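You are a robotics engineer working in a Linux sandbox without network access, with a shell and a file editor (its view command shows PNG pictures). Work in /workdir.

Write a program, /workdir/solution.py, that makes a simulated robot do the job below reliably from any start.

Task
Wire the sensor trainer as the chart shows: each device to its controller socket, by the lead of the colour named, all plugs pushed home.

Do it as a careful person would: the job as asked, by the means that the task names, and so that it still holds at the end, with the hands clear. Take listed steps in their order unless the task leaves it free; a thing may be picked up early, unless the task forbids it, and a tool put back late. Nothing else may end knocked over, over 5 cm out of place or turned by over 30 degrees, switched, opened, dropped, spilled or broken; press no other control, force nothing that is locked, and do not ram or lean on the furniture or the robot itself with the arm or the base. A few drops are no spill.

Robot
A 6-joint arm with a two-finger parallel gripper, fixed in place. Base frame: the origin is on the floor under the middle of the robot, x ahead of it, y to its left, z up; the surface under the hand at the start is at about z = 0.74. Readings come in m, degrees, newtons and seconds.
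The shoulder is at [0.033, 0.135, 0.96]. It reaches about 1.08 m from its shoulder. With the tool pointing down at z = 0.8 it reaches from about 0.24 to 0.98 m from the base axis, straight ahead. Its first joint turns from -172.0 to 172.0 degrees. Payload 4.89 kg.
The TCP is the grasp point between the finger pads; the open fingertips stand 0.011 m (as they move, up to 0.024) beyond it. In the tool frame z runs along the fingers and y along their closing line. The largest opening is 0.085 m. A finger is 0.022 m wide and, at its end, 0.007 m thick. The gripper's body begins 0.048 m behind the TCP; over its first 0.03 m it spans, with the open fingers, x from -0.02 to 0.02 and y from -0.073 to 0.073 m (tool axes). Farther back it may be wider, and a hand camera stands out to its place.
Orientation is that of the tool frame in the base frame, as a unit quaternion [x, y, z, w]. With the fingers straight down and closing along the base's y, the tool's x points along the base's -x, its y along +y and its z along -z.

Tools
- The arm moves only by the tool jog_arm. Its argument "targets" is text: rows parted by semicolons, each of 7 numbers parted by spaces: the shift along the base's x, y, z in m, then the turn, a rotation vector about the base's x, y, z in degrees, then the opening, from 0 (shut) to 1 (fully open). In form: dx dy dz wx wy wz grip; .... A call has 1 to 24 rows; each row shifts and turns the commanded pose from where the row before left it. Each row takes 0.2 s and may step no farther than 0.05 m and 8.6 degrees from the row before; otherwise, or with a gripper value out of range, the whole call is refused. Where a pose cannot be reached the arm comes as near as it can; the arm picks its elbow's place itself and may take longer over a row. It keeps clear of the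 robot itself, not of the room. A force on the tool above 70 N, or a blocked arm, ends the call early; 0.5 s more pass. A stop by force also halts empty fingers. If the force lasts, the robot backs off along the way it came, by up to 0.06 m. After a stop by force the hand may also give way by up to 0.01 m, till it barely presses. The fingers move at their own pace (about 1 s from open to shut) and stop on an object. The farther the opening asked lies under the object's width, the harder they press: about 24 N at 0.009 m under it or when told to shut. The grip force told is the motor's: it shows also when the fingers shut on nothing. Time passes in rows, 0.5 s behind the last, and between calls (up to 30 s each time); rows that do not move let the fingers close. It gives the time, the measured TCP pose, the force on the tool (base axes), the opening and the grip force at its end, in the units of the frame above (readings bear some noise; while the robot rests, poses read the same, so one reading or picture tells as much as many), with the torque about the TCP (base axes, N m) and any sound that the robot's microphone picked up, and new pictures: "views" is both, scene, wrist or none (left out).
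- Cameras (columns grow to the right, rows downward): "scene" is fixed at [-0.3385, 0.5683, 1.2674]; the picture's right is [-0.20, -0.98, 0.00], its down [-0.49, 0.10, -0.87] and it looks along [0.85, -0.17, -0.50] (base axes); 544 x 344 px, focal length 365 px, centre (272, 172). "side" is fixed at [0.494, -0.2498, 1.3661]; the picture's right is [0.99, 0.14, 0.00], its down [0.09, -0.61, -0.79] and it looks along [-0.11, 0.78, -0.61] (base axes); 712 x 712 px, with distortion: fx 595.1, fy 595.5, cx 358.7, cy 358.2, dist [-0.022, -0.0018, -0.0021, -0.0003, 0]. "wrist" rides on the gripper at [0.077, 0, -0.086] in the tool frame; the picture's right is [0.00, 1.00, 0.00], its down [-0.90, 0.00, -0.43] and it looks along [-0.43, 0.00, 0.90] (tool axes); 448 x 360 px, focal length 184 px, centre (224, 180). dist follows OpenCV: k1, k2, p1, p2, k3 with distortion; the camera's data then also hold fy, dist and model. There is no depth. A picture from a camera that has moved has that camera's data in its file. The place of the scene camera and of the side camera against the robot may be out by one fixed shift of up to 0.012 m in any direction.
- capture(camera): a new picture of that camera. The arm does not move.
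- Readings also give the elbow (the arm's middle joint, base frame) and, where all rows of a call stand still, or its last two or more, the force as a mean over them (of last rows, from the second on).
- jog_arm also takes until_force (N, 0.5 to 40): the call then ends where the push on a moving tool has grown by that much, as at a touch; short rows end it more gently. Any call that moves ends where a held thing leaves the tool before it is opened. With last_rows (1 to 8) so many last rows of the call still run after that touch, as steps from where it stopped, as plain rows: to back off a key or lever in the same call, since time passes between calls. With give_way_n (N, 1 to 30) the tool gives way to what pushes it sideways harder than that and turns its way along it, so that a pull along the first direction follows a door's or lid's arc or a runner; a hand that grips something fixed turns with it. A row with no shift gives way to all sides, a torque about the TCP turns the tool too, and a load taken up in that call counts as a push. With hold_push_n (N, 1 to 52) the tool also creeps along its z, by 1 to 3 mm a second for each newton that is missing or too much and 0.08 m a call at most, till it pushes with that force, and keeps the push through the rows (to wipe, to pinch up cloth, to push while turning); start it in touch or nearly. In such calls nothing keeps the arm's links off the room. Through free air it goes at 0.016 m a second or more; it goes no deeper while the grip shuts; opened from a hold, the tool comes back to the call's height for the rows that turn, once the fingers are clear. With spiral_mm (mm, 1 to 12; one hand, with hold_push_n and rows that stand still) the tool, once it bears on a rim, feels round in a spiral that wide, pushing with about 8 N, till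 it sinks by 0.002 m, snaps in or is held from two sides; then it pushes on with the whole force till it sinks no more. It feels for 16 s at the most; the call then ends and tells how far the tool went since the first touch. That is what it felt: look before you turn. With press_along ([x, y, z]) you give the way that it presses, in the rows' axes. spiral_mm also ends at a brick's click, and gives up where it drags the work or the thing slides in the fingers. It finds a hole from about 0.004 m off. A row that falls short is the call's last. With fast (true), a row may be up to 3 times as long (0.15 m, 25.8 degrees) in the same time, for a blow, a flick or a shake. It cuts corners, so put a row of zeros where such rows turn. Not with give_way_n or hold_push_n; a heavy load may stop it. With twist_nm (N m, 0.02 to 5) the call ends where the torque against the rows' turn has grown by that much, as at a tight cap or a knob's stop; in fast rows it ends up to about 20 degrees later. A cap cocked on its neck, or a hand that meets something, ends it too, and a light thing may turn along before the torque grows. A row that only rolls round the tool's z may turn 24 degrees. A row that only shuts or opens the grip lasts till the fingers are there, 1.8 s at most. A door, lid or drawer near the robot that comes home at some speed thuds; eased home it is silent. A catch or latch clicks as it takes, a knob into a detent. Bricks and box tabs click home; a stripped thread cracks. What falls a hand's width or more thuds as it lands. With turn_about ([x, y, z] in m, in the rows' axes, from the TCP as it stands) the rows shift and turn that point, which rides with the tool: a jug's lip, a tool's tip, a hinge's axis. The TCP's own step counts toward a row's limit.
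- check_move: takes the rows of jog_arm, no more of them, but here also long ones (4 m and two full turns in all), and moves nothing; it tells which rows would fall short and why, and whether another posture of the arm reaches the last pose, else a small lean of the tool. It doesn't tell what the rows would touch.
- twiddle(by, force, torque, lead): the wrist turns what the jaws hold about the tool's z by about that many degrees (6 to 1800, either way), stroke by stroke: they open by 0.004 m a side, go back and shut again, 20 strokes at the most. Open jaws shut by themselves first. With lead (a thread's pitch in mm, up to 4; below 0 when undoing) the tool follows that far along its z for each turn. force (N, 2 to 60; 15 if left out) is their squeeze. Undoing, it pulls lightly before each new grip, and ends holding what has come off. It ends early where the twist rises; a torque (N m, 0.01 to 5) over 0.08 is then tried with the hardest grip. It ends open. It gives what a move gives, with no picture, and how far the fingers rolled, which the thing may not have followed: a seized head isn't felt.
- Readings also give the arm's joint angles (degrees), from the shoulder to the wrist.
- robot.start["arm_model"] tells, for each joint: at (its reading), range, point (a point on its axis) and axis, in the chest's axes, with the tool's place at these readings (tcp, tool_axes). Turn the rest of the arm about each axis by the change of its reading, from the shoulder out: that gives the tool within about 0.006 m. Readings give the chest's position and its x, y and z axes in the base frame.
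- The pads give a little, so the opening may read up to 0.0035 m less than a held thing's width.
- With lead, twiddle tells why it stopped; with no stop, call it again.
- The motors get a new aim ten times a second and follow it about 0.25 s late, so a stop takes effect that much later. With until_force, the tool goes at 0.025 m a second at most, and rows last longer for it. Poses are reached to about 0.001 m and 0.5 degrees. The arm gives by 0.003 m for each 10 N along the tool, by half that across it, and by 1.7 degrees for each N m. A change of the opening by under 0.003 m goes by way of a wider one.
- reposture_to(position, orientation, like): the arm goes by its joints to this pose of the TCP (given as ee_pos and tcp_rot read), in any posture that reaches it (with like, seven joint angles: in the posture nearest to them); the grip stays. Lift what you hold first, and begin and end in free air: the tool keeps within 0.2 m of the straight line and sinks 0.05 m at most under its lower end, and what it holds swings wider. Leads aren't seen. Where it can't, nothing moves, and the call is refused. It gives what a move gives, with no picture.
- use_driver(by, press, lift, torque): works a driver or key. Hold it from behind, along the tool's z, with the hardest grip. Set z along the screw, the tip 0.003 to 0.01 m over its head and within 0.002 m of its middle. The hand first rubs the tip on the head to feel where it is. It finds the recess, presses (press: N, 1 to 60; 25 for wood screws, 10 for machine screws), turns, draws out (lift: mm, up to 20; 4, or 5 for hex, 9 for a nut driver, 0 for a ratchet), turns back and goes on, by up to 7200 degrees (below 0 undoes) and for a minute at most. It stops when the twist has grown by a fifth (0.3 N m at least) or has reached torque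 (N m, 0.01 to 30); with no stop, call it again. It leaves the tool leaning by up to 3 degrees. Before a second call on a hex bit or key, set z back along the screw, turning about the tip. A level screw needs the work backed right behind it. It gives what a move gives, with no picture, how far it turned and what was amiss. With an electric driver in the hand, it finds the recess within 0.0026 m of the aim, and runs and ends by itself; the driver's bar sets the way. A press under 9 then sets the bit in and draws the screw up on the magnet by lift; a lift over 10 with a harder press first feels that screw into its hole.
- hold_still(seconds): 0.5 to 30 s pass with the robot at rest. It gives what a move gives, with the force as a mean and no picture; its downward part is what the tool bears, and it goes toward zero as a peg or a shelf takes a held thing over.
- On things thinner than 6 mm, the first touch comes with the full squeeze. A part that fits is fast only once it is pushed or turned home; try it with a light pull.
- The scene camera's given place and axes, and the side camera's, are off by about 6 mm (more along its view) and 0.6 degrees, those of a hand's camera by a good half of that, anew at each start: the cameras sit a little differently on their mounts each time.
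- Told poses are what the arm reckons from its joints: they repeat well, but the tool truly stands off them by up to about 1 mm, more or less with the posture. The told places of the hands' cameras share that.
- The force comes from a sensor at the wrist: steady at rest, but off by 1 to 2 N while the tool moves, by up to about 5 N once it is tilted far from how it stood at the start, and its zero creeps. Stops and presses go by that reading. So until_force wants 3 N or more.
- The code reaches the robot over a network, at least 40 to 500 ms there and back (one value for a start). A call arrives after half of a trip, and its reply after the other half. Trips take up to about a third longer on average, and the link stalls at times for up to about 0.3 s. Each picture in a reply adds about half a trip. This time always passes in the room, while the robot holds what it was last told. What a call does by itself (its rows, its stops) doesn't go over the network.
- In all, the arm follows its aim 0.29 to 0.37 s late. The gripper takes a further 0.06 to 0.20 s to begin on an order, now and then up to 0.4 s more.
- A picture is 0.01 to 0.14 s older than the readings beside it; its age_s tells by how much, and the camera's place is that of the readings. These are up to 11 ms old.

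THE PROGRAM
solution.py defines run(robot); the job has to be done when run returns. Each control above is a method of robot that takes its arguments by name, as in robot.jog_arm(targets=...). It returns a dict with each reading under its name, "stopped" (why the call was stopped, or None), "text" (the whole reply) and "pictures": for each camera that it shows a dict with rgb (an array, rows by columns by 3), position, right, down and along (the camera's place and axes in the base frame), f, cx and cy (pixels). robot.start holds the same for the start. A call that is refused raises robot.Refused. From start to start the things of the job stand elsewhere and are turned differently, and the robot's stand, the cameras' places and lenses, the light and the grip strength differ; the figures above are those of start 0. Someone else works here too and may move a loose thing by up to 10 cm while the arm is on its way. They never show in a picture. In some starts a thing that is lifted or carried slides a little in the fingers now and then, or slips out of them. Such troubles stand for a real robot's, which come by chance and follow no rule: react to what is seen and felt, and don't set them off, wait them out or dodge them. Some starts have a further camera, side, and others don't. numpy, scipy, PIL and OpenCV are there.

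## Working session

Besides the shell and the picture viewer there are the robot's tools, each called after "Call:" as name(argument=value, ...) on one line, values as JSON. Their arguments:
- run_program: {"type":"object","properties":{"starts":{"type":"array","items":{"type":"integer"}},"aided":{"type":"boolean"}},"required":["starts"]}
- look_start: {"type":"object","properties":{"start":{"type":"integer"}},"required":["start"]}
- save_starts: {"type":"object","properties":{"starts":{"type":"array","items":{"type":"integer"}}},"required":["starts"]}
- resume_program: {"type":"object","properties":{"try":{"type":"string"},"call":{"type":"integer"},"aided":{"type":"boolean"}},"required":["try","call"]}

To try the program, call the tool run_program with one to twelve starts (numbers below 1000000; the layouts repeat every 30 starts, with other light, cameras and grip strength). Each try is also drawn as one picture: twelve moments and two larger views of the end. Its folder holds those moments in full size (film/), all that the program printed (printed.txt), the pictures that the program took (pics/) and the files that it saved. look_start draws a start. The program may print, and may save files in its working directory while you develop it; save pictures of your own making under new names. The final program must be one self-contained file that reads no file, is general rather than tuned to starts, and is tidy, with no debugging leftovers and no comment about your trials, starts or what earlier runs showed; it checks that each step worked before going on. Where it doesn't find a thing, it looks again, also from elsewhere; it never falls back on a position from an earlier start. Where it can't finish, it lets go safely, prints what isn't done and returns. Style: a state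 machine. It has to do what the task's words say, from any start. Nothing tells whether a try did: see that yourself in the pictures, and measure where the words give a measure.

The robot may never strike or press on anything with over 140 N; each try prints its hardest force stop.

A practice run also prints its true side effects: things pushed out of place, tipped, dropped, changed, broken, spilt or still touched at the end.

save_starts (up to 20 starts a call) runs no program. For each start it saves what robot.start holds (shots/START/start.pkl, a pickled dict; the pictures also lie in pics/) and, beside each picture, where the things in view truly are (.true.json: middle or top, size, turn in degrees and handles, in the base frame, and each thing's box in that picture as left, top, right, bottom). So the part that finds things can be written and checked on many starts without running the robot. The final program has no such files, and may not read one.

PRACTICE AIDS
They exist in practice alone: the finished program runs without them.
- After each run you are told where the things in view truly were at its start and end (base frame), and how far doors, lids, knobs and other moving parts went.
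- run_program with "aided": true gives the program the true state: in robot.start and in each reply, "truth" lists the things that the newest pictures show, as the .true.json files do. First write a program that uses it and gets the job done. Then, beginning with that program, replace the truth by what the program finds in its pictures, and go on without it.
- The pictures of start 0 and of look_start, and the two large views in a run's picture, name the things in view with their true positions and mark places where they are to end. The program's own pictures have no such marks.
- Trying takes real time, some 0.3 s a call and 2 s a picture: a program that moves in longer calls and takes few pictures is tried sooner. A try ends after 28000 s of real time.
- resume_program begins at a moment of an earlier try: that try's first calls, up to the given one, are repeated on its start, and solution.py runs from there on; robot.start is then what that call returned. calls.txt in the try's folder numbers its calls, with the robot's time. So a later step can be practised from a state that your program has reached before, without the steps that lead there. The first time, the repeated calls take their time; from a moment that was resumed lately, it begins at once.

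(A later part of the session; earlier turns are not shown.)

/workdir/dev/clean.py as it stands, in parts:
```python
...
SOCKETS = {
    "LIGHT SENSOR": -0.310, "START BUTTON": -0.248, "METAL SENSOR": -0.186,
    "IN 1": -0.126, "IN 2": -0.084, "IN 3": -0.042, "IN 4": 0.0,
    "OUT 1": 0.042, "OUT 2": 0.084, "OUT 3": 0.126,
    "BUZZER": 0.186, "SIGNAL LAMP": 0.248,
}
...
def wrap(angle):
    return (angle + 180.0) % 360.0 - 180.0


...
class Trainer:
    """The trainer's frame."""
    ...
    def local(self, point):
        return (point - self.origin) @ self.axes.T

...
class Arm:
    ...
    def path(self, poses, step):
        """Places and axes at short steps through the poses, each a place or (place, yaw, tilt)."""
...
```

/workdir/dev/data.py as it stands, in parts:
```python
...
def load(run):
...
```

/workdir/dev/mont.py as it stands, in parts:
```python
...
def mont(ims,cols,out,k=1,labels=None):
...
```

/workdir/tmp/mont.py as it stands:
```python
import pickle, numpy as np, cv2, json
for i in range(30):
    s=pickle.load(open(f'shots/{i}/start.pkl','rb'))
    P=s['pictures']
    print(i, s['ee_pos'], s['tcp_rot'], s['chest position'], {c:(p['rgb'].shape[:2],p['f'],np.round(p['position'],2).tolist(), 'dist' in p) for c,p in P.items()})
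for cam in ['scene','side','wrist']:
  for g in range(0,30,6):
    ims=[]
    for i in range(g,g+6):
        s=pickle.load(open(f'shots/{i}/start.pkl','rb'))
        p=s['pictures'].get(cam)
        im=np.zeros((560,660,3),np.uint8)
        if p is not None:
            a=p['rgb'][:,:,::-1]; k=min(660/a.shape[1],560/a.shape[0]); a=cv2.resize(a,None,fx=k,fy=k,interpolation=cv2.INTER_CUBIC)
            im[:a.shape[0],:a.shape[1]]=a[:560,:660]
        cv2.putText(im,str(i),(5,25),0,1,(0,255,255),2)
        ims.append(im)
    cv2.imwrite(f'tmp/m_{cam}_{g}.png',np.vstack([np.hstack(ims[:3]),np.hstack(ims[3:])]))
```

```bash
cd /workdir && awk '/Lifting the red lead to SIGNAL LAMP/{c++} c>=1 && c<=5' runs/011_start33/trace.txt | cut -c1-220 | grep -v "^    [A-Z]" | head -150
```

```text
Lifting the red lead to SIGNAL LAMP
   errand red [-0.382 -0.096] -51 score 0.94 SIGNAL LAMP rest [ 0.247 -0.1  ] mate [ 0.042 -0.1  ] seen rr
   #195 pick_up t=507 (-390.1 -102.9 80.1) F(0.4 -0.4 -0.7) w27.9 v   
   #196 grip t=508 (-388.7 -103.2 55.1) F(0.1 -0.3 -0.6) w27.9    (-383 -97 6 y-48 t90) (-462 -71 7 y3 t89)
   #197 grip t=510 (-388.9 -103.4 33.8) F(-0.3 1.0 -0.1) w27.9 u   (-383 -97 6 y-48 t90) (-462 -71 7 y3 t89)
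   #198 grip t=512 (-388.8 -103.1 25.0) F(-0.4 0.2 0.3) w27.9 u in row 7: the force on the tool changed by as much as was aske  (-383 -97 6 y-48 t90) (-462 -71 7 y3 t89)
   #199 grip t=513 (-389.0 -103.3 26.0) F(0.2 -0.2 0.0) w27.9    (-383 -97 6 y-48 t90) (-462 -71 7 y3 t89)
   #200 grip t=515 (-389.1 -102.9 27.2) F(-0.3 0.4 1.0) w14.4 v   (-383 -97 6 y-46 t90) (-462 -72 7 y3 t89)
   #201 lift_lead t=520 (-460.4 -101.0 529.2) F(-2.7 1.8 -3.1) w14.4    (-460 -82 517 y-8 t125) (-435 -167 107 y153 t6)
   #202 lay_mate t=526 (42.3 -61.0 529.3) F(-3.0 2.1 -2.7) w14.4    (43 -42 516 y-8 t125) (3 -101 104 y148 t5)
   #203 lay_mate t=527 (42.3 -61.0 529.4) F(-3.2 1.7 -2.9) w14.4    (43 -42 517 y-8 t125) (24 -100 103 y150 t3)
   #204 lay_mate t=533 (95.7 -143.6 244.1) F(-2.1 0.9 -1.8) w14.4    (96 -131 225 y-2 t102) (43 -120 6 y-147 t90)
   #205 lay_mate t=536 (247.7 -101.7 119.9) F(-1.0 0.2 -0.8) w14.4    (248 -94 99 y0 t90) (46 -118 6 y55 t90)
   #206 plug_in t=539 (247.2 -46.8 69.7) F(-0.6 1.3 -0.7) w14.4 v   (247 -39 49 y0 t90) (48 -115 6 y-126 t90)
   #207 plug_in t=541 (247.3 -31.7 69.7) F(-1.2 0.8 -0.7) w14.4 u in row 10: the force on the tool changed by as much as was ask  (247 -24 49 y0 t91) (48 -115 6 y-126 t90)
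   #208 plug_in t=545 (247.1 -21.8 71.3) F(-1.5 -6.4 -0.3) w14.1 hps in row 3: it sank and bears again, or is held from two sides;  snap (247 -15 50 y1 t88) (48 -115 6 y-126 t90)
   #209 plug_in t=547 (247.0 -21.9 71.1) F(-0.7 2.4 -1.5) w14.1    (247 -15 50 y1 t88) (48 -115 6 y-126 t90)
   #210 plug_in t=549 (247.3 -53.7 71.0) F(-0.2 0.5 -0.8) w14.1   pop (247 -47 50 y1 t88) (48 -115 6 y-126 t90)
The red plug did not go in.
   #211 set_down t=551 (247.9 -109.6 56.9) F(-1.0 0.8 -0.7) w14.1    (248 -102 36 y0 t91) (43 -126 7 y58 t88)
   #212 set_down t=554 (247.9 -109.5 27.3) F(-0.3 0.8 1.0) w14.1 u in row 9: the force on the tool changed by as much as was aske  (248 -102 6 y0 t91) (45 -124 6 y57 t88)
   #213 set_down t=555 (247.9 -109.6 27.2) F(-0.8 0.6 0.4) w27.9    (250 -103 6 y-27 t90) (46 -125 6 y54 t88)
   #214 set_down t=557 (247.9 -109.8 159.8) F(-0.3 0.2 -0.6) w27.9    (250 -103 6 y-27 t90) (46 -125 6 y54 t88)
   #215 inspect_sockets t=558 (169.5 -5.9 140.8) F(0.1 0.1 0.4) w27.9 v   
   #216 inspect_sockets t=561 (-50.3 -6.1 141.1) F(0.9 0.4 -0.2) w27.9 v   
   #217 inspect_sockets t=563 (-250.2 -6.3 141.0) F(0.5 0.5 0.0) w27.9 v   
   #218 look_over_bench t=565 (-330.0 -96.6 227.8) F(1.1 -0.6 0.6) w27.9 v   
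   #219 look_over_bench t=567 (-59.5 -96.0 227.3) F(0.1 0.2 0.8) w27.9 v   
   #220 look_over_bench t=570 (210.7 -95.9 227.1) F(0.5 0.1 0.5) w27.9 v   
Lifting the red lead to SIGNAL LAMP
   errand red [ 0.251 -0.101] -27 score 0.93 SIGNAL LAMP rest [ 0.247 -0.1  ] mate [ 0.042 -0.1  ] seen rr
   #221 pick_up t=574 (247.3 -110.4 80.7) F(-0.4 0.3 0.1) w27.9 v   
   #222 grip t=575 (247.2 -110.4 56.2) F(-0.7 0.4 -1.2) w27.9    (250 -103 6 y-27 t90) (46 -125 6 y54 t88)
   #223 grip t=577 (247.2 -110.4 33.7) F(-0.5 0.5 -0.7) w27.9 u   (250 -103 6 y-27 t90) (46 -125 6 y54 t88)
   #224 grip t=579 (247.3 -110.4 25.1) F(-0.3 0.5 -0.2) w27.9 u in row 7: the force on the tool changed by as much as was aske  (250 -103 6 y-27 t90) (46 -125 6 y54 t88)
   #225 grip t=580 (247.2 -110.4 26.0) F(0.1 0.2 -0.2) w27.9    (250 -103 6 y-27 t90) (46 -125 6 y54 t88)
   #226 grip t=582 (247.3 -110.4 26.1) F(0.2 0.5 -0.5) w14.1 v   (251 -104 6 y-26 t90) (46 -125 6 y54 t88)
   #227 lift_lead t=604 (53.2 -124.6 517.0) F(-3.2 2.2 -2.5) w14.1 u in row 24: the force on the tool changed by as much as was ask  (53 -107 505 y13 t124) (61 -157 93 y-160 t4)
   #228 interrupted t=605 (53.3 -124.5 516.8) F(-2.9 1.8 -2.5) w14.1    
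The red plug met resistance on its way.
   #229 set_down t=611 (205.1 -112.6 192.2) F(-1.5 0.8 -1.7) w14.1    (205 -102 173 y3 t97) (83 -176 6 y75 t88)
   #230 set_down t=614 (249.1 -108.9 54.6) F(-1.5 0.3 -0.5) w14.1    (249 -101 34 y0 t89) (83 -181 7 y81 t87)
   #231 set_down t=616 (249.1 -108.9 26.2) F(-0.9 0.4 0.2) w13.5 u in row 9: the force on the tool changed by as much as was aske  (249 -101 6 y0 t89) (83 -182 7 y81 t87)
   #232 set_down t=618 (249.1 -108.9 26.2) F(-1.1 -0.2 -0.5) w27.9    (247 -101 6 y-18 t90) (83 -182 7 y80 t87)
   #233 set_down t=620 (248.7 -109.2 159.9) F(0.1 0.8 -0.9) w27.9    (247 -101 6 y-18 t90) (83 -182 7 y80 t87)
   #234 inspect_sockets t=621 (169.6 -5.9 141.5) F(0.4 -0.1 0.7) w27.9 v   
   #235 inspect_sockets t=623 (-50.4 -5.8 141.6) F(-0.1 0.1 -0.5) w27.9 v   
   #236 inspect_sockets t=625 (-250.6 -6.4 141.6) F(0.1 0.4 0.7) w27.9 v   
   #237 look_over_bench t=627 (-330.4 -96.4 227.8) F(0.4 -0.8 1.0) w27.9 v   
   #238 look_over_bench t=630 (-60.2 -96.2 227.6) F(0.9 0.0 1.0) w27.9 v   
   #239 look_over_bench t=632 (210.1 -95.7 227.9) F(0.4 -0.7 1.6) w27.9 v   
Lifting the red lead to SIGNAL LAMP
   errand red [ 0.086 -0.182] 81 score 0.96 SIGNAL LAMP rest [ 0.247 -0.1  ] mate [ 0.042 -0.1  ] seen rr
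   #240 pick_up t=637 (95.6 -184.1 81.6) F(0.3 0.2 0.2) w27.9 v   
   #241 grip t=639 (93.0 -182.6 56.8) F(0.4 0.8 0.5) w27.9    (247 -101 6 y-18 t90) (83 -182 7 y80 t87)
   #242 grip t=640 (92.5 -182.6 34.5) F(-0.4 1.0 1.0) w27.9 u   (247 -101 6 y-18 t90) (83 -182 7 y80 t87)
   #243 grip t=643 (92.2 -182.8 24.8) F(-0.9 1.4 1.2) w27.9 u in row 7: the force on the tool changed by as much as was aske  (247 -101 6 y-18 t90) (83 -182 7 y80 t87)
   #244 grip t=644 (92.5 -182.8 25.8) F(-0.0 1.2 1.0) w27.9    (247 -101 6 y-18 t90) (83 -182 7 y80 t87)
   #245 grip t=645 (92.6 -182.8 25.8) F(-0.2 0.5 0.8) w14.1 v   (247 -101 6 y-18 t90) (83 -182 7 y81 t87)
   #246 lift_lead t=666 (238.2 -109.0 476.1) F(-2.9 1.9 -2.3) w14.1 u in row 24: the force on the tool changed by as much as was ask  (232 -159 64 y-65 t6) (239 -92 464 y10 t118)
   #247 interrupted t=667 (238.2 -109.0 476.2) F(-2.8 2.1 -2.3) w14.1    
The red plug met resistance on its way.
   #248 set_down t=673 (247.1 -109.9 127.5) F(-0.8 0.8 -0.3) w14.1    (244 -165 6 y-159 t90) (247 -100 109 y0 t90)
   #249 set_down t=675 (248.4 -109.5 54.4) F(-1.2 0.4 -0.4) w14.1    (249 -154 6 y-156 t90) (248 -100 35 y0 t88)
   #250 set_down t=677 (248.6 -109.7 25.8) F(-0.2 1.4 1.1) w14.1 u in row 9: the force on the tool changed by as much as was aske  (249 -154 6 y-156 t90) (249 -100 7 y0 t88)
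   #251 set_down t=679 (248.6 -109.9 25.7) F(-0.3 1.0 -0.1) w27.9    (249 -154 6 y-156 t90) (252 -103 8 y-168 t82)
   #252 set_down t=680 (248.1 -109.6 159.8) F(-1.5 0.1 -0.5) w27.9    (249 -154 6 y-156 t90) (252 -103 8 y-168 t82)
   #253 inspect_sockets t=682 (169.1 -5.6 140.4) F(-0.4 0.3 -0.3) w27.9 v   
   #254 inspect_sockets t=684 (-50.7 -5.8 140.7) F(-0.1 0.5 0.9) w27.9 v   
   #255 inspect_sockets t=686 (-250.8 -6.4 140.6) F(-0.3 -0.1 0.6) w27.9 v   
   #256 look_over_bench t=688 (-330.1 -96.5 227.4) F(0.7 0.2 1.2) w27.9 v   
   #257 look_over_bench t=691 (-59.8 -96.1 227.3) F(0.6 -0.5 0.9) w27.9 v   
   #258 look_over_bench t=693 (210.5 -95.6 227.0) F(0.4 -0.1 1.1) w27.9 v   
Lifting the red lead to SIGNAL LAMP
   errand red [ 0.25  -0.154] -163 score 0.58 SIGNAL LAMP rest [ 0.247 -0.1  ] mate [ 0.042 -0.1  ] seen rr
   #259 pick_up t=700 (248.0 -143.7 81.2) F(0.9 -0.3 1.7) w27.9 v   
   #260 grip t=701 (248.0 -143.9 56.0) F(1.4 -0.2 2.5) w27.9    (249 -154 6 y-156 t90) (252 -103 8 y-168 t82)
   #261 grip t=703 (248.1 -143.5 34.1) F(1.4 -0.6 2.3) w27.9 u   (249 -154 6 y-155 t90) (252 -103 8 y-168 t82)
   #262 grip t=705 (248.3 -143.6 24.9) F(1.3 -0.1 1.9) w27.9 u in row 7: the force on the tool changed by as much as was aske  (249 -154 6 y-155 t90) (252 -103 8 y-167 t82)
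   #263 grip t=706 (248.2 -143.7 26.0) F(0.8 0.4 1.9) w27.9    (249 -154 6 y-155 t90) (252 -103 8 y-167 t82)
   #264 grip t=708 (248.2 -143.7 26.2) F(0.8 0.0 2.1) w14.1 v   (251 -154 6 y-165 t90) (248 -104 8 y-154 t81)
   #265 lift_lead t=713 (252.6 -141.5 249.8) F(-2.4 0.6 -2.3) w14.1    (253 -127 233 y6 t75) (242 -169 213 y76 t46)
   #266 lift_lead t=716 (253.4 -100.9 528.9) F(-3.1 2.1 -2.7) w14.1    (254 -82 518 y14 t55) (243 -116 486 y67 t32)
   #267 lay_mate t=721 (42.4 -60.3 528.7) F(-3.4 2.1 -2.2) w14.1    (43 -41 517 y14 t55) (32 -76 487 y66 t33)
   #268 lay_mate t=726 (95.6 -142.9 243.9) F(-2.0 0.3 -0.7) w14.1    (96 -129 226 y5 t78) (85 -172 209 y74 t50)
   #269 lay_mate t=730 (247.9 -100.9 119.5) F(-0.7 0.7 -0.9) w14.1    (248 -92 99 y0 t90) (237 -137 91 y80 t60)
   #270 plug_in t=732 (248.3 -45.9 68.8) F(-0.6 -1.0 -0.2) w14.1 v   (248 -37 48 y0 t90) (236 -81 39 y134 t58)
   #271 plug_in t=735 (248.1 -38.4 67.0) F(-0.7 -3.0 -1.2) w14.1 u in row 8: the force on the tool changed by as much as was aske  (248 -29 46 y0 t91) (234 -72 36 y156 t56)
   #272 plug_in t=752 (248.1 -33.2 66.8) F(-1.0 -7.4 -1.0) w14.1 hps   (247 -25 47 y0 t92) (232 -71 44 y167 t69)
   #273 plug_in t=754 (247.3 -33.1 66.3) F(-1.8 -5.8 2.1) w14.1    (247 -25 46 y0 t91) (233 -71 42 y168 t68)
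   #274 plug_in t=756 (247.3 -62.5 65.2) F(-1.1 0.7 -0.8) w14.1    (247 -54 45 y0 t91) (231 -100 40 y167 t67)
The red plug did not go in.
   #275 set_down t=758 (247.1 -107.0 54.8) F(-1.1 0.9 -0.8) w14.1    (247 -98 35 y0 t90) (232 -144 29 y167 t66)
   #276 set_down t=761 (246.7 -106.9 26.2) F(-1.0 1.0 0.6) w14.1 u in row 9: the force on the tool changed by as much as was aske  (247 -98 6 y0 t90) (231 -147 9 y163 t80)
   #277 set_down t=762 (246.7 -107.0 26.2) F(-1.0 0.7 -0.1) w27.9    (245 -98 6 y28 t90) (230 -143 9 y154 t81)
   #278 set_down t=764 (246.9 -107.4 160.4) F(-0.7 1.1 -0.9) w27.9    (245 -98 6 y29 t90) (229 -142 9 y153 t80)
   #279 look_over_bench t=765 (210.1 -96.9 227.8) F(1.6 -0.1 0.8) w27.9 v   
   #280 look_over_bench t=768 (-60.0 -96.7 227.8) F(0.5 -0.2 1.4) w27.9 v   
   #281 look_over_bench t=770 (-330.8 -97.2 227.5) F(-0.1 -0.1 0.8) w27.9 v   
Lifting the red lead to SIGNAL LAMP
   errand red [ 0.23  -0.141] 150 score 0.96 SIGNAL LAMP rest [ 0.247 -0.1  ] mate [ 0.042 -0.1  ] seen rr
   #282 pick_up t=776 (188.0 -129.4 164.5) F(0.8 0.1 2.0) w27.9 v   
   #283 grip t=777 (187.0 -132.2 139.5) F(0.7 0.3 1.4) w27.9    (245 -98 6 y29 t90) (229 -142 9 y153 t80)
   #284 grip t=779 (187.1 -132.2 117.7) F(0.4 0.2 2.3) w27.9 u   (245 -98 6 y29 t90) (229 -142 9 y153 t80)
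   #285 grip t=781 (187.2 -131.7 104.7) F(0.4 0.8 1.7) w27.9 u   (245 -98 6 y29 t90) (229 -142 9 y153 t80)
The red plug could not be gripped.
   #286 grip t=782 (187.2 -131.8 104.7) F(0.2 0.6 1.8) w27.9    (245 -98 6 y29 t90) (229 -142 9 y153 t80)
   #287 grip t=784 (186.8 -132.3 243.5) F(0.7 0.3 1.1) w27.9    (245 -98 6 y29 t90) (229 -142 9 y153 t80)
   #288 look_over_bench t=789 (162.7 -92.7 311.9) F(1.1 -0.5 0.7) w27.9 v   
   #289 look_over_bench t=791 (-107.4 -92.6 311.8) F(1.0 -0.3 1.7) w27.9 v   
   #290 look_over_bench t=794 (-378.0 -93.1 311.4) F(0.7 -0.2 1.5) w27.9 v   
```

```bash
cd /workdir && for d in runs/011_start*; do echo "== $d $(tail -1 $d/trace.txt | cut -c1-80) calls $(grep -c '^   #' $d/trace.txt)"; grep -E "slipped|resist|did not|could not|not where|Refused|CRASH" $d/trace.txt | sort | uniq -c; done; cat dev/mont.py
```

```text
== runs/011_start30 All leads are wired as the chart shows. calls 248
== runs/011_start31 All leads are wired as the chart shows. calls 280
      1 The red plug did not go in.
      1 The white plug did not go in.
== runs/011_start33 Not done: red into SIGNAL LAMP, red into OUT 1 calls 606
     36 The red plug could not be gripped.
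      2 The red plug did not go in.
      2 The red plug met resistance on its way.
== runs/011_start35 All leads are wired as the chart shows. calls 275
      1 The blue plug did not go in.
      1 The white plug did not go in.
== runs/011_start36 All leads are wired as the chart shows. calls 251
== runs/011_start39 All leads are wired as the chart shows. calls 256
      1 The green plug did not go in.
== runs/011_start43 All leads are wired as the chart shows. calls 250
== runs/011_start48 All leads are wired as the chart shows. calls 233
== runs/011_start54 All leads are wired as the chart shows. calls 246
== runs/011_start55 All leads are wired as the chart shows. calls 257
      1 The yellow plug did not go in.
== runs/011_start56 All leads are wired as the chart shows. calls 232
== runs/011_start58 All leads are wired as the chart shows. calls 231
import sys, cv2, numpy as np, os
def mont(ims,cols,out,k=1,labels=None):
    o=[]
    for i,im in enumerate(ims):
        if isinstance(im,str):
            lab=os.path.basename(im)[:-4]; im=cv2.imread(im)
        else: lab=str(i)
        if labels: lab=str(labels[i])
        im=cv2.resize(im,None,fx=k,fy=k,interpolation=cv2.INTER_CUBIC if k>1 else cv2.INTER_AREA) if k!=1 else im.copy()
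        cv2.putText(im,lab,(3,14),0,0.5,(0,255,255),1); o.append(im)
    H=max(i.shape[0] for i in o);W=max(i.shape[1] for i in o)
    rows=(len(o)+cols-1)//cols
    M=np.zeros((rows*H,cols*W,3),np.uint8)
    for i,im in enumerate(o): M[i//cols*H:i//cols*H+im.shape[0],i%cols*W:i%cols*W+im.shape[1]]=im
    cv2.imwrite(out,M)
if __name__=='__main__':
    mont(sys.argv[4:],int(sys.argv[2]),sys.argv[1],float(sys.argv[3]))
```

```bash
cd /workdir && python3 -c "
import pickle
L=pickle.load(open('runs/011_start33/log.pkl','rb'))
for i in (208,259,281,282,283,284,287,288,289,290,291,292,293,294,295):
    n,k,r=L[i]
    print(i,r['state'],r['joint angles'],r['ee_pos'],r['stopped'])
    if i in (208,282,283,288): print(r['text'][:900]); print([x for x in r])
"; grep -B6 "did not go in" runs/011_start3[159]/trace.txt runs/011_start55/trace.txt | cut -c1-240
```

```text
208 plug_in [-38.4, 41.2, 0.0, 87.7, 137.8, 82.4, -37.5] [0.728, -0.318, 0.8124] stopped in row 3: it sank and bears again, or is held from two sides; the commanded pose is now the measured one
t: 545.2
ee_pos: [0.728, -0.318, 0.8124]
tcp_rot: [0.003, 0.995, 0.004, 0.101]
ft_force: [-1.3, 0.2, -0.3]
mean force: [-6.37, 1.54, -0.26]
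torque: [0.05, 0.09, 0.01]
width: 0.0141
grasp_force: 26.9
joint angles: [-38.4, 41.2, 0.0, 87.7, 137.8, 82.4, -37.5]
elbow: [0.284, -0.168, 1.28]
joints allow a turn about the tool's z of: [210.0, -130.0]
the tool went since the first touch: [0.0078, -0.0001, 0.0014]
chest position: [-0.0, 0.0001, 0.9599]
chest axes: [[1.0, 0.0001, 0.0], [-0.0001, 1.0, 0.0], [0.0, 0.0, 1.0]]
heard: snap
stopped in row 3: it sank and bears again, or is held from two sides; the commanded pose is now the measured one
['stopped', 'text', 't', 'ee_pos', 'tcp_rot', 'ft_force', 'mean force', 'torque', 'width', 'grasp_force', 'joint angles', 'elbow', "joints allow a turn about the tool's z of", 'the tool went since the first touch', 'chest position', 'chest axes', 'heard', 'stopped in row 3', 'truth', 'pictures', 'state']
259 pick_up [-37.7, 35.9, 0.0, 90.6, 117.7, 102.4, 126.6] [0.6061, -0.3188, 0.8223] None
281 look_over_bench [11.3, 25.4, 0.0, 83.4, 104.0, 89.1, 11.4] [0.6531, 0.2599, 0.9686] None
282 pick_up [-37.7, 29.2, 0.0, 85.8, 101.2, 89.1, -175.4] [0.6204, -0.2588, 0.9056] None
t: 775.9
ee_pos: [0.6204, -0.2588, 0.9056]
tcp_rot: [0.926, -0.359, -0.114, -0.041]
ft_force: [0.1, -0.8, 2.0]
torque: [0.06, -0.03, 0.0]
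width: 0.0279
grasp_force: 0.0
joint angles: [-37.7, 29.2, 0.0, 85.8, 101.2, 89.1, -175.4]
elbow: [0.229, -0.1208, 1.3311]
out of reach, approached as far as the arm can: row 18 (row 18: joint 6 at its end (1 is at the shoulder); short by 0.017 m and 5.0 degrees)
joints allow a turn about the tool's z of: [350.0, 0.0]
chest position: [-0.0, 0.0001, 0.9599]
chest axes: [[1.0, -0.0001, 0.0], [0.0001, 1.0, 0.0], [0.0, 0.0, 1.0]]
['stopped', 'text', 't', 'ee_pos', 'tcp_rot', 'ft_force', 'torque', 'width', 'grasp_force', 'joint angles', 'elbow', 'out of reach, approached as far as the arm can', "joints allow a turn about the tool's z of", 'chest position', 'chest axes', 'truth', 'pictures', 'state']
283 grip [-37.9, 30.4, 0.0, 88.1, 104.7, 88.9, -174.1] [0.6176, -0.2578, 0.8806] None
t: 777.3
ee_pos: [0.6176, -0.2578, 0.8806]
tcp_rot: [0.921, -0.371, -0.113, -0.042]
ft_force: [0.3, -0.7, 1.4]
torque: [0.1, 0.0, -0.01]
width: 0.0279
grasp_force: 0.0
joint angles: [-37.9, 30.4, 0.0, 88.1, 104.7, 88.9, -174.1]
elbow: [0.234, -0.1259, 1.327]
joints allow a turn about the tool's z of: [350.0, 0.0]
chest position: [-0.0, 0.0001, 0.9599]
chest axes: [[1.0, 0.0, 0.0], [0.0, 1.0, 0.0], [0.0, 0.0, 1.0]]
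['stopped', 'text', 't', 'ee_pos', 'tcp_rot', 'ft_force', 'torque', 'width', 'grasp_force', 'joint angles', 'elbow', "joints allow a turn about the tool's z of", 'chest position', 'chest axes', 'truth', 'pictures', 'state']
284 grip [-37.8, 31.8, 0.0, 89.4, 107.4, 88.9, -174.1] [0.6176, -0.2579, 0.8588] None
287 grip [-37.8, 24.9, 0.0, 80.2, 91.6, 88.9, -174.1] [0.6175, -0.2576, 0.9846] None
288 look_over_bench [-31.2, 22.2, 0.0, 75.6, 93.8, 95.8, -19.0] [0.6571, -0.2336, 1.053] None
t: 788.7
ee_pos: [0.6571, -0.2336, 1.053]
tcp_rot: [0.104, 0.993, -0.031, -0.053]
ft_force: [-0.5, -1.1, 0.7]
torque: [0.2, -0.1, 0.0]
width: 0.0279
grasp_force: 0.0
joint angles: [-31.2, 22.2, 0.0, 75.6, 93.8, 95.8, -19.0]
elbow: [0.2012, -0.077, 1.3541]
joints allow a turn about the tool's z of: [190.0, -150.0]
chest position: [-0.0, 0.0001, 0.9599]
chest axes: [[1.0, 0.0, 0.0], [0.0, 1.0, 0.0], [0.0, 0.0, 1.0]]
['stopped', 'text', 't', 'ee_pos', 'tcp_rot', 'ft_force', 'torque', 'width', 'grasp_force', 'joint angles', 'elbow', "joints allow a turn about the tool's z of", 'chest position', 'chest axes', 'truth', 'pictures', 'state']
289 look_over_bench [-8.0, 17.3, 0.0, 81.8, 93.0, 93.5, 4.2] [0.6575, 0.0365, 1.0529] None
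290 look_over_bench [16.0, 27.8, 0.0, 66.7, 87.4, 90.8, 28.0] [0.6572, 0.3071, 1.0525] None
291 pick_up [-37.7, 29.4, 0.0, 85.6, 101.2, 89.1, -175.3] [0.6217, -0.2599, 0.9055] None
292 grip [-37.8, 30.4, 0.0, 88.1, 104.8, 88.9, -174.2] [0.6183, -0.2578, 0.8809] None
293 grip [-37.8, 31.9, 0.0, 89.4, 107.5, 88.9, -174.2] [0.6183, -0.2581, 0.8584] None
294 grip [-37.8, 32.9, 0.0, 90.1, 109.2, 88.9, -174.2] [0.6185, -0.2581, 0.845] None
295 grip [-37.8, 32.9, 0.0, 90.1, 109.2, 88.9, -174.2] [0.6185, -0.2581, 0.845] None
runs/011_start31/trace.txt-   #92 lay_mate t=238 (188.0 -100.4 119.2) F(-1.0 0.3 0.6) w13.9    (188 -92 98 y0 t90) (125 -116 6 y58 t90)
runs/011_start31/trace.txt-   #93 plug_in t=240 (187.2 -45.2 68.7) F(-1.0 0.6 0.3) w13.9 v   (187 -36 48 y0 t90) (124 -108 6 y76 t90)
runs/011_start31/trace.txt-   #94 plug_in t=243 (186.9 -33.8 69.7) F(-1.4 0.9 1.8) w13.9 u in row 8: the force on the tool changed by as much as was aske  (187 -25 48 y0 t91) (123 -104 6 y83 t90)
runs/011_start31/trace.txt-   #95 plug_in t=246 (187.1 -23.4 71.6) F(-2.6 -7.7 2.1) w13.9 hps in row 3: it sank and bears again, or is held from two sides;  snap (186 -16 50 y0 t88) (122 -102 6 y87 t90)
runs/011_start31/trace.txt-   #96 plug_in t=248 (186.9 -23.4 71.5) F(-3.3 1.3 -0.2) w13.9    (186 -16 50 y0 t88) (122 -102 6 y87 t90)
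runs/011_start31/trace.txt-   #97 plug_in t=250 (187.2 -54.7 71.6) F(-1.4 0.4 0.4) w13.9   pop (188 -47 50 y0 t87) (122 -102 6 y86 t90)
runs/011_start31/trace.txt:The white plug did not go in.
--
runs/011_start31/trace.txt-   #172 carry t=461 (42.4 -79.6 109.4) F(-1.5 0.4 -0.1) w14.3 u   (42 -72 89 y0 t90) (249 -16 50 y-1 t87)
runs/011_start31/trace.txt-   #173 plug_in t=463 (42.5 -44.4 69.0) F(-0.8 0.7 0.1) w14.3 v   (43 -38 49 y0 t90) (249 -16 50 y-1 t87)
runs/011_start31/trace.txt-   #174 plug_in t=466 (43.0 -28.0 69.0) F(-0.3 4.7 -0.3) w13.9 u in row 10: the force on the tool changed by as much as was ask  (43 -21 49 y0 t90) (249 -16 50 y-1 t87)
runs/011_start31/trace.txt-   #175 plug_in t=477 (45.5 -21.1 72.1) F(-1.5 -7.4 0.5) w13.9 hps in row 3: it sank and bears again, or is held from two sides;  snap (44 -16 51 y4 t83) (249 -16 50 y-1 t88)
runs/011_start31/trace.txt-   #176 plug_in t=478 (44.1 -21.2 72.0) F(-4.7 1.9 -0.4) w13.9    (44 -16 51 y4 t83) (249 -16 50 y-1 t88)
runs/011_start31/trace.txt-   #177 plug_in t=480 (45.3 -51.8 71.9) F(-0.5 1.1 -0.1) w13.9   pop (45 -47 51 y4 t83) (249 -16 50 y-1 t88)
runs/011_start31/trace.txt:The red plug did not go in.
--
runs/011_start35/trace.txt-   #53 carry t=137 (-186.1 -80.0 109.9) F(0.5 0.1 -0.2) w14.1 u   (-186 -72 91 y0 t90) (-126 -15 49 y0 t91)
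runs/011_start35/trace.txt-   #54 plug_in t=139 (-185.9 -45.5 68.3) F(0.7 0.6 -0.4) w14.1 v   (-186 -38 49 y0 t90) (-126 -15 49 y0 t91)
runs/011_start35/trace.txt-   #55 plug_in t=142 (-186.7 -28.9 68.9) F(-0.3 2.8 -1.2) w14.1 u in row 10: the force on the tool changed by as much as was ask  (-186 -21 50 y0 t90) (-126 -15 49 y0 t91)
runs/011_start35/trace.txt-   #56 plug_in t=160 (-188.6 -23.5 73.7) F(-0.2 -7.6 -0.8) w14.1 hps   (-186 -18 54 y3 t81) (-126 -15 49 y0 t91)
runs/011_start35/trace.txt-   #57 plug_in t=161 (-187.2 -23.3 75.0) F(-5.0 0.4 -11.3) w14.1    (-186 -18 54 y3 t79) (-126 -15 49 y0 t91)
runs/011_start35/trace.txt-   #58 plug_in t=163 (-184.9 -52.8 80.1) F(0.4 0.5 -0.2) w14.1    (-185 -46 58 y4 t75) (-126 -15 49 y0 t91)
runs/011_start35/trace.txt:The blue plug did not go in.
--
runs/011_start35/trace.txt-   #204 carry t=542 (125.8 -79.0 110.3) F(-0.2 -0.7 -0.8) w14.1 u   (186 -16 50 y0 t90) (126 -70 91 y0 t90)
runs/011_start35/trace.txt-   #205 plug_in t=544 (125.6 -44.5 68.4) F(-0.1 0.7 -0.6) w14.1 v   (186 -16 50 y0 t90) (126 -35 49 y0 t90)
runs/011_start35/trace.txt-   #206 plug_in t=546 (125.2 -35.1 68.5) F(-1.2 0.5 -0.4) w14.1 u in row 7: the force on the tool changed by as much as was aske  (186 -16 50 y0 t90) (126 -25 50 y0 t91)
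runs/011_start35/trace.txt-   #207 plug_in t=551 (124.8 -24.4 70.2) F(-2.1 -6.8 0.3) w14.1 hps in row 3: it sank and bears again, or is held from two sides;  snap (186 -16 50 y0 t90) (126 -16 51 y-1 t88)
runs/011_start35/trace.txt-   #208 plug_in t=552 (124.6 -24.4 70.2) F(-1.1 1.7 -0.2) w14.1    (186 -16 50 y0 t90) (126 -16 51 y-1 t88)
runs/011_start35/trace.txt-   #209 plug_in t=554 (124.8 -55.6 69.6) F(-0.1 0.1 -0.2) w14.1   pop (186 -16 50 y0 t90) (125 -48 50 y-1 t88)
runs/011_start35/trace.txt:The white plug did not go in.
--
runs/011_start39/trace.txt-   #166 lay_mate t=457 (-249.0 -98.8 120.5) F(0.1 1.2 -1.0) w14.3    (-249 -90 100 y-1 t90) (-7 -105 7 y-45 t90)
runs/011_start39/trace.txt-   #167 plug_in t=459 (-248.5 -43.1 70.2) F(0.2 1.3 -1.0) w14.3 v   (-249 -34 50 y-1 t90) (-8 -106 7 y-49 t90)
runs/011_start39/trace.txt-   #168 plug_in t=462 (-248.9 -29.6 70.6) F(-1.7 5.3 -2.5) w14.3 u in row 10: the force on the tool changed by as much as was ask  (-249 -21 50 y0 t90) (-9 -106 7 y-51 t90)
runs/011_start39/trace.txt-   #169 plug_in t=471 (-250.4 -22.0 73.2) F(-0.5 -7.0 -0.6) w14.0 hps in row 3: it sank and bears again, or is held from two sides;  snap (-250 -16 52 y-4 t84) (-9 -106 7 y-51 t90)
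runs/011_start39/trace.txt-   #170 plug_in t=473 (-250.0 -22.1 73.1) F(2.9 2.2 -0.8) w14.0    (-250 -16 52 y-4 t85) (-9 -106 7 y-52 t90)
runs/011_start39/trace.txt-   #171 plug_in t=475 (-250.6 -53.3 73.0) F(0.5 1.1 -0.8) w14.0   pop (-250 -47 52 y-4 t84) (-10 -105 7 y-57 t90)
runs/011_start39/trace.txt:The green plug did not go in.
--
runs/011_start55/trace.txt-   #54 lay_mate t=150 (-310.8 -100.9 120.1) F(0.0 -0.2 0.6) w14.8    (-312 -91 101 y0 t91) (-90 -122 7 y-42 t90)
runs/011_start55/trace.txt-   #55 plug_in t=152 (-310.6 -46.6 68.8) F(-0.1 -0.1 0.6) w14.8 v   (-311 -37 50 y0 t91) (-91 -122 7 y-48 t90)
runs/011_start55/trace.txt-   #56 plug_in t=155 (-310.9 -30.9 68.6) F(-0.1 2.4 0.3) w14.8 u in row 10: the force on the tool changed by as much as was ask  (-311 -21 50 y0 t91) (-91 -122 7 y-51 t90)
runs/011_start55/trace.txt-   #57 plug_in t=165 (-311.8 -23.7 69.8) F(0.5 -8.3 1.6) w14.8 hps in row 3: it sank and bears again, or is held from two sides;  snap (-311 -15 50 y0 t90) (-92 -122 7 y-53 t90)
runs/011_start55/trace.txt-   #58 plug_in t=167 (-311.0 -23.5 70.0) F(2.8 1.4 -0.5) w14.8    (-311 -15 50 y0 t90) (-92 -122 7 y-53 t90)
runs/011_start55/trace.txt-   #59 plug_in t=169 (-311.7 -54.6 69.8) F(0.0 0.0 0.2) w14.8   pop (-312 -47 50 y0 t90) (-92 -122 7 y-57 t90)
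runs/011_start55/trace.txt:The yellow plug did not go in.
```

```bash
cd /workdir && cat > tmp/ins.py <<'E'
import pickle,sys,glob,numpy as np
sys.path.insert(0,'dev')
from clean import *
for d in sorted(glob.glob('runs/011_start*')):
    L=pickle.load(open(d+'/log.pkl','rb')); (x,y,yaw,b),mount,notes=pickle.load(open(d+'/cal.pkl','rb')); tr=Trainer(x,y,yaw,b)
    for i,(n,k,r) in enumerate(L):
        if 'spiral_mm' in k:
            def pl(r):
                p=np.array(r['ee_pos']); c=min((t for t in r['truth'] if t['name'].endswith('plug')),key=lambda t:np.linalg.norm(np.array(t['centre'])-p))
                return tr.local(np.array(c['centre']))*1000,c['tilt'],wrap(c['yaw']+90-tr.yaw)
            a,ta,ya=pl(L[i-2][2]); b_,tb,yb=pl(L[i-1][2]); c,tc,yc=pl(r); 
            e=L[i+3][2] if i+3<len(L) else r
            s=min(SOCKETS.values(),key=lambda s:abs(s*1000-a[0]))*1000
            T=lambda r: tr.local(np.array(r['ee_pos']))[1]*1000
            F=lambda r:(np.array(r.get('mean force') or r['ft_force'])@tr.inward)
            print(d[-2:],i,'off %.1f %.1f'%(a[0]-s,a[2]-c[2]),'inhand %.1f %.1f'%(a[1]-T(L[i-2][2]),c[1]-T(r)),'touch %.1f'%b_[1],'end %.1f t%d y%d'%(c[1],tc,yc),'dt %.0f'%(r['t']-L[i-1][2]['t']),r.get('heard'),'pull %.1f'%(F(L[i+1][2])-F(L[i-2][2])))
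E
python3 tmp/ins.py
```

```text
30 74 off 1.1 -1.0 inhand 9.8 8.0 touch -20.1 end -13.7 t88 y0 dt 10 snap pull 3.5
30 91 off 0.3 -1.0 inhand 9.5 8.1 touch -21.4 end -13.6 t89 y0 dt 4 snap pull 3.4
30 111 off 1.7 -1.0 inhand 8.9 6.6 touch -19.7 end -14.0 t89 y2 dt 11 snap pull 2.8
30 129 off 0.2 -1.0 inhand 5.9 5.1 touch -23.1 end -13.9 t87 y-1 dt 4 snap pull 4.3
30 149 off -0.2 0.0 inhand 10.9 9.8 touch -22.5 end -14.1 t89 y1 dt 4 snap pull 1.7
30 166 off -0.7 -1.0 inhand 9.8 7.9 touch -23.1 end -14.6 t88 y-175 dt 4 snap pull 2.8
30 186 off 1.5 0.0 inhand 12.0 10.1 touch -19.2 end -13.6 t90 y-1 dt 12 snap pull 2.7
30 203 off 0.3 -2.0 inhand 10.7 9.7 touch -23.0 end -13.8 t88 y-1 dt 4 snap pull 3.8
30 223 off -1.3 0.0 inhand 11.0 10.1 touch -21.5 end -13.7 t94 y4 dt 8 snap pull 6.5
30 240 off -0.1 -1.0 inhand 9.3 8.1 touch -19.9 end -13.5 t89 y0 dt 11 snap pull 3.3
31 57 off 1.0 -2.0 inhand 7.8 5.9 touch -22.9 end -15.1 t88 y0 dt 4 snap pull 3.0
31 74 off 0.4 -2.0 inhand 12.8 11.3 touch -23.0 end -15.2 t89 y0 dt 4 snap pull 3.1
31 95 off 1.0 -2.0 inhand 8.8 7.4 touch -25.1 end -15.9 t88 y0 dt 4 snap pull 0.6
31 120 off 0.3 -3.0 inhand 5.5 4.3 touch -23.7 end -15.9 t87 y0 dt 10 snap pull 1.5
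31 138 off -0.5 -2.0 inhand 8.1 5.7 touch -21.5 end -16.5 t85 y-4 dt 8 snap pull 3.5
31 158 off 0.5 -1.0 inhand 8.2 6.9 touch -25.3 end -16.1 t85 y-2 dt 4 snap pull 3.1
31 175 off 0.7 -2.0 inhand 6.9 4.8 touch -20.6 end -16.3 t83 y4 dt 11 snap pull 1.2
31 197 off 0.7 -2.0 inhand 6.7 4.3 touch -21.3 end -16.3 t85 y4 dt 9 snap pull 3.1
31 217 off 1.3 -2.0 inhand 9.1 7.0 touch -24.0 end -15.5 t87 y-1 dt 4 snap pull 2.9
31 234 off 0.2 -3.0 inhand 8.6 6.9 touch -21.0 end -15.3 t84 y176 dt 8 snap pull 3.4
31 255 off -0.6 -3.0 inhand 8.0 6.4 touch -23.4 end -15.7 t86 y-2 dt 4 snap pull 4.3
31 272 off 0.3 -1.0 inhand 8.8 8.7 touch -24.7 end -15.5 t88 y-1 dt 4 snap pull 3.7
33 56 off 2.1 -2.0 inhand 8.8 7.4 touch -23.1 end -15.1 t88 y-1 dt 4 snap pull 2.2
33 74 off 0.1 -1.0 inhand 10.3 9.9 touch -25.2 end -15.2 t89 y0 dt 4 snap pull 2.5
33 94 off 0.1 -2.0 inhand 8.1 6.4 touch -23.2 end -15.2 t88 y0 dt 10 snap pull 3.4
33 111 off 1.1 -2.0 inhand 7.2 6.7 touch -22.0 end -16.0 t88 y-3 dt 8 snap pull 6.1
33 132 off 1.1 1.0 inhand 9.3 9.5 touch -23.1 end -16.1 t92 y1 dt 12 snap pull 3.4
33 149 off 0.1 -1.0 inhand 9.1 8.6 touch -25.3 end -15.3 t89 y-178 dt 4 snap pull 2.4
33 169 off 0.1 -1.0 inhand 7.7 6.6 touch -23.8 end -14.8 t91 y0 dt 4 snap pull 1.9
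33 187 off 0.1 -2.0 inhand 8.8 6.8 touch -24.9 end -15.9 t88 y-1 dt 9 snap pull 2.3
33 208 off -0.9 -1.0 inhand 8.0 7.0 touch -23.8 end -14.8 t88 y1 dt 4 snap pull 1.2
33 272 off 0.1 1.0 inhand 9.1 8.4 touch -28.8 end -24.8 t92 y0 dt 18 None pull -4.8
35 39 off 0.5 -3.0 inhand 8.0 7.3 touch -25.0 end -15.0 t92 y0 dt 6 snap pull 2.5
35 56 off 0.5 -5.0 inhand 7.7 5.8 touch -20.7 end -17.7 t81 y3 dt 17 None pull -0.2
35 75 off 0.5 -2.0 inhand 9.1 6.6 touch -20.7 end -15.7 t86 y1 dt 10 snap pull 3.6
35 112 off 0.5 -3.0 inhand 7.7 7.0 touch -24.1 end -15.1 t90 y0 dt 4 snap pull 2.2
35 129 off 0.5 -3.0 inhand 10.4 8.2 touch -23.3 end -15.3 t88 y179 dt 4 snap pull 3.8
35 149 off -0.5 -3.0 inhand 8.3 5.6 touch -20.5 end -15.5 t83 y-5 dt 10 snap pull 2.0
35 167 off 1.5 -1.0 inhand 8.2 7.5 touch -24.4 end -15.4 t89 y177 dt 4 snap pull 2.3
35 189 off 1.5 0.0 inhand 11.8 9.8 touch -25.1 end -16.1 t90 y0 dt 5 snap pull 2.6
35 207 off -0.5 -2.0 inhand 9.6 8.5 touch -24.9 end -15.9 t88 y-1 dt 4 snap pull 1.1
35 229 off 0.5 -3.0 inhand 7.9 6.1 touch -23.9 end -15.9 t89 y-3 dt 9 snap pull 4.7
35 250 off -1.5 0.0 inhand 8.4 7.7 touch -21.3 end -16.3 t90 y-1 dt 7 snap pull 8.8
35 267 off 0.5 -1.0 inhand 9.5 9.3 touch -25.6 end -15.6 t88 y0 dt 4 snap pull 2.7
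36 57 off -0.5 -2.0 inhand 8.9 7.7 touch -24.4 end -15.4 t88 y-1 dt 4 snap pull 4.0
36 74 off -0.5 -1.0 inhand 9.5 8.6 touch -23.5 end -14.5 t88 y174 dt 4 snap pull 3.3
36 94 off -0.5 0.0 inhand 8.5 8.3 touch -20.4 end -15.4 t89 y0 dt 7 snap pull 5.6
36 112 off 0.5 -1.0 inhand 9.1 8.2 touch -24.6 end -14.6 t88 y174 dt 4 snap pull 4.3
36 149 off -1.5 -3.0 inhand 9.1 7.3 touch -21.5 end -15.5 t88 y-3 dt 9 snap pull 4.4
36 167 off -1.5 -2.0 inhand 10.8 9.9 touch -24.5 end -14.5 t87 y-6 dt 4 snap pull 4.2
36 187 off -0.5 -2.0 inhand 8.0 7.5 touch -23.7 end -14.7 t88 y0 dt 4 snap pull 4.1
36 204 off 0.5 -1.0 inhand 7.4 7.2 touch -23.6 end -14.6 t87 y0 dt 4 snap pull 3.8
36 225 off -1.5 -1.0 inhand 8.3 5.9 touch -20.7 end -15.7 t86 y0 dt 8 snap pull 1.8
36 243 off -0.5 -1.0 inhand 9.8 8.6 touch -20.6 end -15.6 t88 y-1 dt 8 snap pull 6.5
39 56 off 0.1 -2.0 inhand 9.1 8.1 touch -23.7 end -16.7 t90 y-3 dt 8 snap pull 4.4
39 73 off 0.1 -1.0 inhand 9.7 8.4 touch -23.7 end -15.7 t87 y0 dt 4 snap pull 4.5
39 94 off -0.9 -4.0 inhand 7.9 7.7 touch -24.8 end -14.8 t89 y0 dt 6 snap pull 3.3
39 111 off -0.9 -2.0 inhand 7.5 4.9 touch -20.8 end -15.8 t85 y0 dt 8 snap pull 2.8
39 131 off -1.9 -1.0 inhand 8.8 6.8 touch -20.9 end -15.9 t87 y3 dt 10 snap pull 2.7
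39 149 off 0.1 -1.0 inhand 9.1 8.6 touch -24.8 end -14.8 t88 y-175 dt 4 snap pull 3.9
39 169 off -0.9 -2.0 inhand 9.4 6.3 touch -20.7 end -15.7 t84 y-4 dt 9 snap pull 0.9
39 194 off 0.1 -1.0 inhand 8.4 7.7 touch -20.7 end -15.7 t88 y-3 dt 8 snap pull 3.7
39 211 off 0.1 -2.0 inhand 10.0 9.0 touch -23.8 end -14.8 t88 y178 dt 4 snap pull 3.4
39 231 off -0.9 -2.0 inhand 8.3 8.2 touch -24.8 end -14.8 t89 y-1 dt 4 snap pull 3.7
39 248 off 0.1 -3.0 inhand 10.4 8.0 touch -23.7 end -15.7 t85 y1 dt 4 snap pull 3.4
43 74 off 1.3 -1.0 inhand 7.7 7.3 touch -21.9 end -15.9 t88 y-2 dt 7 snap pull 8.1
43 92 off -0.7 -2.0 inhand 9.1 7.4 touch -26.3 end -17.3 t87 y0 dt 4 snap pull 2.9
43 112 off -0.7 -3.0 inhand 8.0 7.3 touch -25.9 end -15.9 t89 y0 dt 6 snap pull 3.5
43 130 off -0.7 -1.0 inhand 6.8 5.9 touch -25.6 end -16.6 t83 y-3 dt 4 snap pull 3.2
43 150 off 0.3 -1.0 inhand 6.7 5.9 touch -25.4 end -16.4 t86 y1 dt 4 snap pull 2.5
43 167 off 0.3 -2.0 inhand 7.8 7.2 touch -23.6 end -17.6 t88 y-1 dt 11 snap pull 3.3
43 187 off -0.7 -3.0 inhand 7.6 5.5 touch -20.9 end -14.9 t87 y-1 dt 4 snap pull 3.0
43 205 off -0.7 0.0 inhand 8.0 6.9 touch -20.3 end -15.2 t92 y3 dt 9 snap pull 7.7
43 225 off 0.3 -2.0 inhand 8.9 6.7 touch -19.6 end -14.6 t85 y-4 dt 8 snap pull 3.0
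43 242 off 0.3 -2.0 inhand 8.4 7.9 touch -23.7 end -14.7 t88 y0 dt 4 snap pull 3.6
48 57 off -0.2 -3.0 inhand 6.9 6.1 touch -23.0 end -15.0 t88 y0 dt 3 snap pull 2.1
48 75 off -0.2 -2.0 inhand 8.7 7.8 touch -21.1 end -16.1 t87 y2 dt 10 snap pull 7.7
48 95 off -0.2 -2.0 inhand 8.1 5.4 touch -21.0 end -16.0 t83 y1 dt 10 snap pull 2.6
48 113 off 0.8 -1.0 inhand 7.9 7.2 touch -25.1 end -15.1 t88 y1 dt 4 snap pull 4.2
48 133 off 0.8 0.0 inhand 9.3 7.5 touch -21.2 end -16.2 t89 y2 dt 10 snap pull 3.9
48 150 off -0.2 -1.0 inhand 9.2 8.6 touch -21.1 end -16.1 t90 y-176 dt 9 snap pull 6.8
48 170 off -0.2 -1.0 inhand 9.4 9.2 touch -25.1 end -15.1 t89 y0 dt 4 snap pull 2.3
48 187 off -0.2 -4.0 inhand 8.8 5.8 touch -21.2 end -16.2 t81 y3 dt 10 snap pull 3.0
48 207 off -0.2 -3.0 inhand 7.0 7.0 touch -25.2 end -15.2 t89 y0 dt 5 snap pull 3.2
48 225 off 1.8 0.0 inhand 11.7 11.1 touch -23.2 end -15.2 t90 y0 dt 4 snap pull 3.4
54 73 off 1.2 -1.0 inhand 7.6 7.2 touch -24.3 end -15.1 t90 y0 dt 3 snap pull 2.9
54 90 off -0.3 -3.0 inhand 11.6 9.8 touch -24.1 end -15.6 t86 y-1 dt 4 snap pull 3.9
54 110 off 1.8 0.0 inhand 7.8 7.4 touch -26.3 end -16.4 t89 y0 dt 4 snap pull 3.1
54 127 off 0.3 -2.0 inhand 10.4 9.5 touch -26.1 end -16.2 t88 y-1 dt 4 snap pull 4.3
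54 147 off 1.3 -1.0 inhand 7.2 6.2 touch -23.7 end -17.4 t87 y-2 dt 9 snap pull 3.8
54 164 off 0.8 -1.0 inhand 8.3 7.6 touch -25.7 end -15.8 t87 y-172 dt 4 snap pull 3.3
54 184 off 0.2 -1.0 inhand 7.4 5.7 touch -21.7 end -15.3 t87 y0 dt 4 snap pull 4.2
54 201 off 0.4 -2.0 inhand 9.0 8.3 touch -25.5 end -15.6 t88 y177 dt 3 snap pull 3.8
54 221 off -0.5 -1.0 inhand 7.6 7.1 touch -23.8 end -15.3 t90 y0 dt 4 snap pull 3.8
54 238 off 0.7 -1.0 inhand 10.7 9.5 touch -24.3 end -14.4 t87 y-174 dt 4 snap pull 3.5
55 57 off -0.6 0.0 inhand 9.5 8.6 touch -21.1 end -15.1 t90 y0 dt 10 snap pull 1.4
55 82 off 0.4 -2.0 inhand 8.3 7.3 touch -21.1 end -15.1 t89 y0 dt 10 snap pull 1.7
55 100 off 0.4 -2.0 inhand 8.6 7.8 touch -23.5 end -14.5 t88 y0 dt 4 snap pull 2.4
55 120 off -0.6 -3.0 inhand 8.3 5.8 touch -20.6 end -15.6 t85 y1 dt 17 snap pull 1.8
55 138 off -0.6 -2.0 inhand 8.8 7.6 touch -22.7 end -15.7 t87 y1 dt 4 snap pull 2.5
55 158 off -0.6 0.0 inhand 7.9 6.7 touch -19.8 end -13.8 t89 y2 dt 10 snap pull 2.0
55 175 off -0.6 -2.0 inhand 8.7 7.9 touch -22.9 end -13.9 t86 y1 dt 4 snap pull 2.9
55 195 off -0.6 0.0 inhand 9.0 7.1 touch -20.9 end -14.9 t89 y2 dt 10 snap pull 2.1
55 212 off 0.4 -2.0 inhand 8.9 8.2 touch -22.3 end -14.3 t88 y0 dt 4 snap pull 2.6
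55 232 off 0.4 0.0 inhand 8.7 8.1 touch -21.6 end -13.6 t87 y0 dt 4 snap pull 3.0
55 249 off -1.6 -2.0 inhand 10.0 9.1 touch -23.2 end -14.2 t88 y1 dt 4 snap pull 3.1
56 56 off -0.2 -1.0 inhand 9.7 9.2 touch -23.5 end -13.5 t90 y0 dt 4 snap pull 3.2
56 74 off -0.2 -1.0 inhand 12.7 12.4 touch -23.5 end -13.5 t88 y0 dt 4 snap pull 3.7
56 94 off -0.2 0.0 inhand 9.9 8.4 touch -21.3 end -14.3 t92 y-1 dt 9 snap pull 6.7
56 112 off 0.8 -1.0 inhand 11.7 11.2 touch -20.3 end -13.3 t89 y0 dt 3 snap pull 3.4
56 132 off -0.2 -1.0 inhand 10.0 6.9 touch -19.2 end -14.2 t86 y-3 dt 10 snap pull 3.5
56 150 off -0.2 -2.0 inhand 11.4 10.3 touch -23.4 end -13.4 t88 y-174 dt 4 snap pull 3.2
56 170 off -0.2 -2.0 inhand 10.4 7.4 touch -19.6 end -14.6 t85 y-3 dt 9 snap pull 3.5
56 187 off -1.2 -2.0 inhand 9.1 8.3 touch -22.4 end -13.4 t88 y0 dt 4 snap pull 3.3
56 207 off -0.2 -1.0 inhand 9.6 8.3 touch -23.5 end -14.5 t87 y0 dt 4 snap pull 3.4
56 224 off -0.2 -1.0 inhand 10.5 8.5 touch -23.6 end -14.6 t87 y1 dt 4 snap pull 3.4
58 39 off -0.6 -1.0 inhand 7.5 5.8 touch -20.6 end -14.6 t89 y-3 dt 9 snap pull 4.0
58 56 off -0.6 -2.0 inhand 7.4 5.7 touch -24.6 end -15.6 t87 y1 dt 4 snap pull 3.7
58 94 off -1.6 0.0 inhand 7.9 6.2 touch -20.6 end -15.6 t87 y1 dt 11 snap pull 1.7
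58 111 off -0.6 -2.0 inhand 9.8 9.3 touch -24.6 end -14.6 t88 y-174 dt 4 snap pull 4.3
58 131 off 0.4 -1.0 inhand 9.1 7.1 touch -20.6 end -14.6 t91 y0 dt 12 snap pull 3.9
58 149 off 0.4 0.0 inhand 9.4 8.7 touch -20.5 end -14.5 t90 y1 dt 10 snap pull 3.2
58 169 off 0.4 -1.0 inhand 8.7 8.7 touch -23.5 end -14.5 t88 y0 dt 4 snap pull 3.8
58 186 off 0.4 -2.0 inhand 7.9 5.7 touch -21.6 end -15.6 t86 y178 dt 12 snap pull 3.9
58 206 off -0.6 -1.0 inhand 8.8 7.0 touch -20.5 end -14.5 t91 y-1 dt 16 snap pull 4.0
58 223 off 0.4 -2.0 inhand 8.1 7.9 touch -24.6 end -14.6 t87 y-2 dt 4 snap pull 3.6
```

```bash
cd /workdir && cat > tmp/pp.py <<'E'
import pickle,sys,numpy as np
sys.path.insert(0,'dev')
from mont import mont
L=pickle.load(open(sys.argv[1]+'/log.pkl','rb'))
idx=[int(a) for a in sys.argv[4:]]
mont([L[i][2]['pictures']['wrist']['rgb'][...,::-1] for i in idx],int(sys.argv[2]),'tmp/m.png',float(sys.argv[3]),idx)
E
python3 tmp/pp.py runs/011_start33 3 1.2 258 259 264 270 279 206
```

```text
(no output)
```

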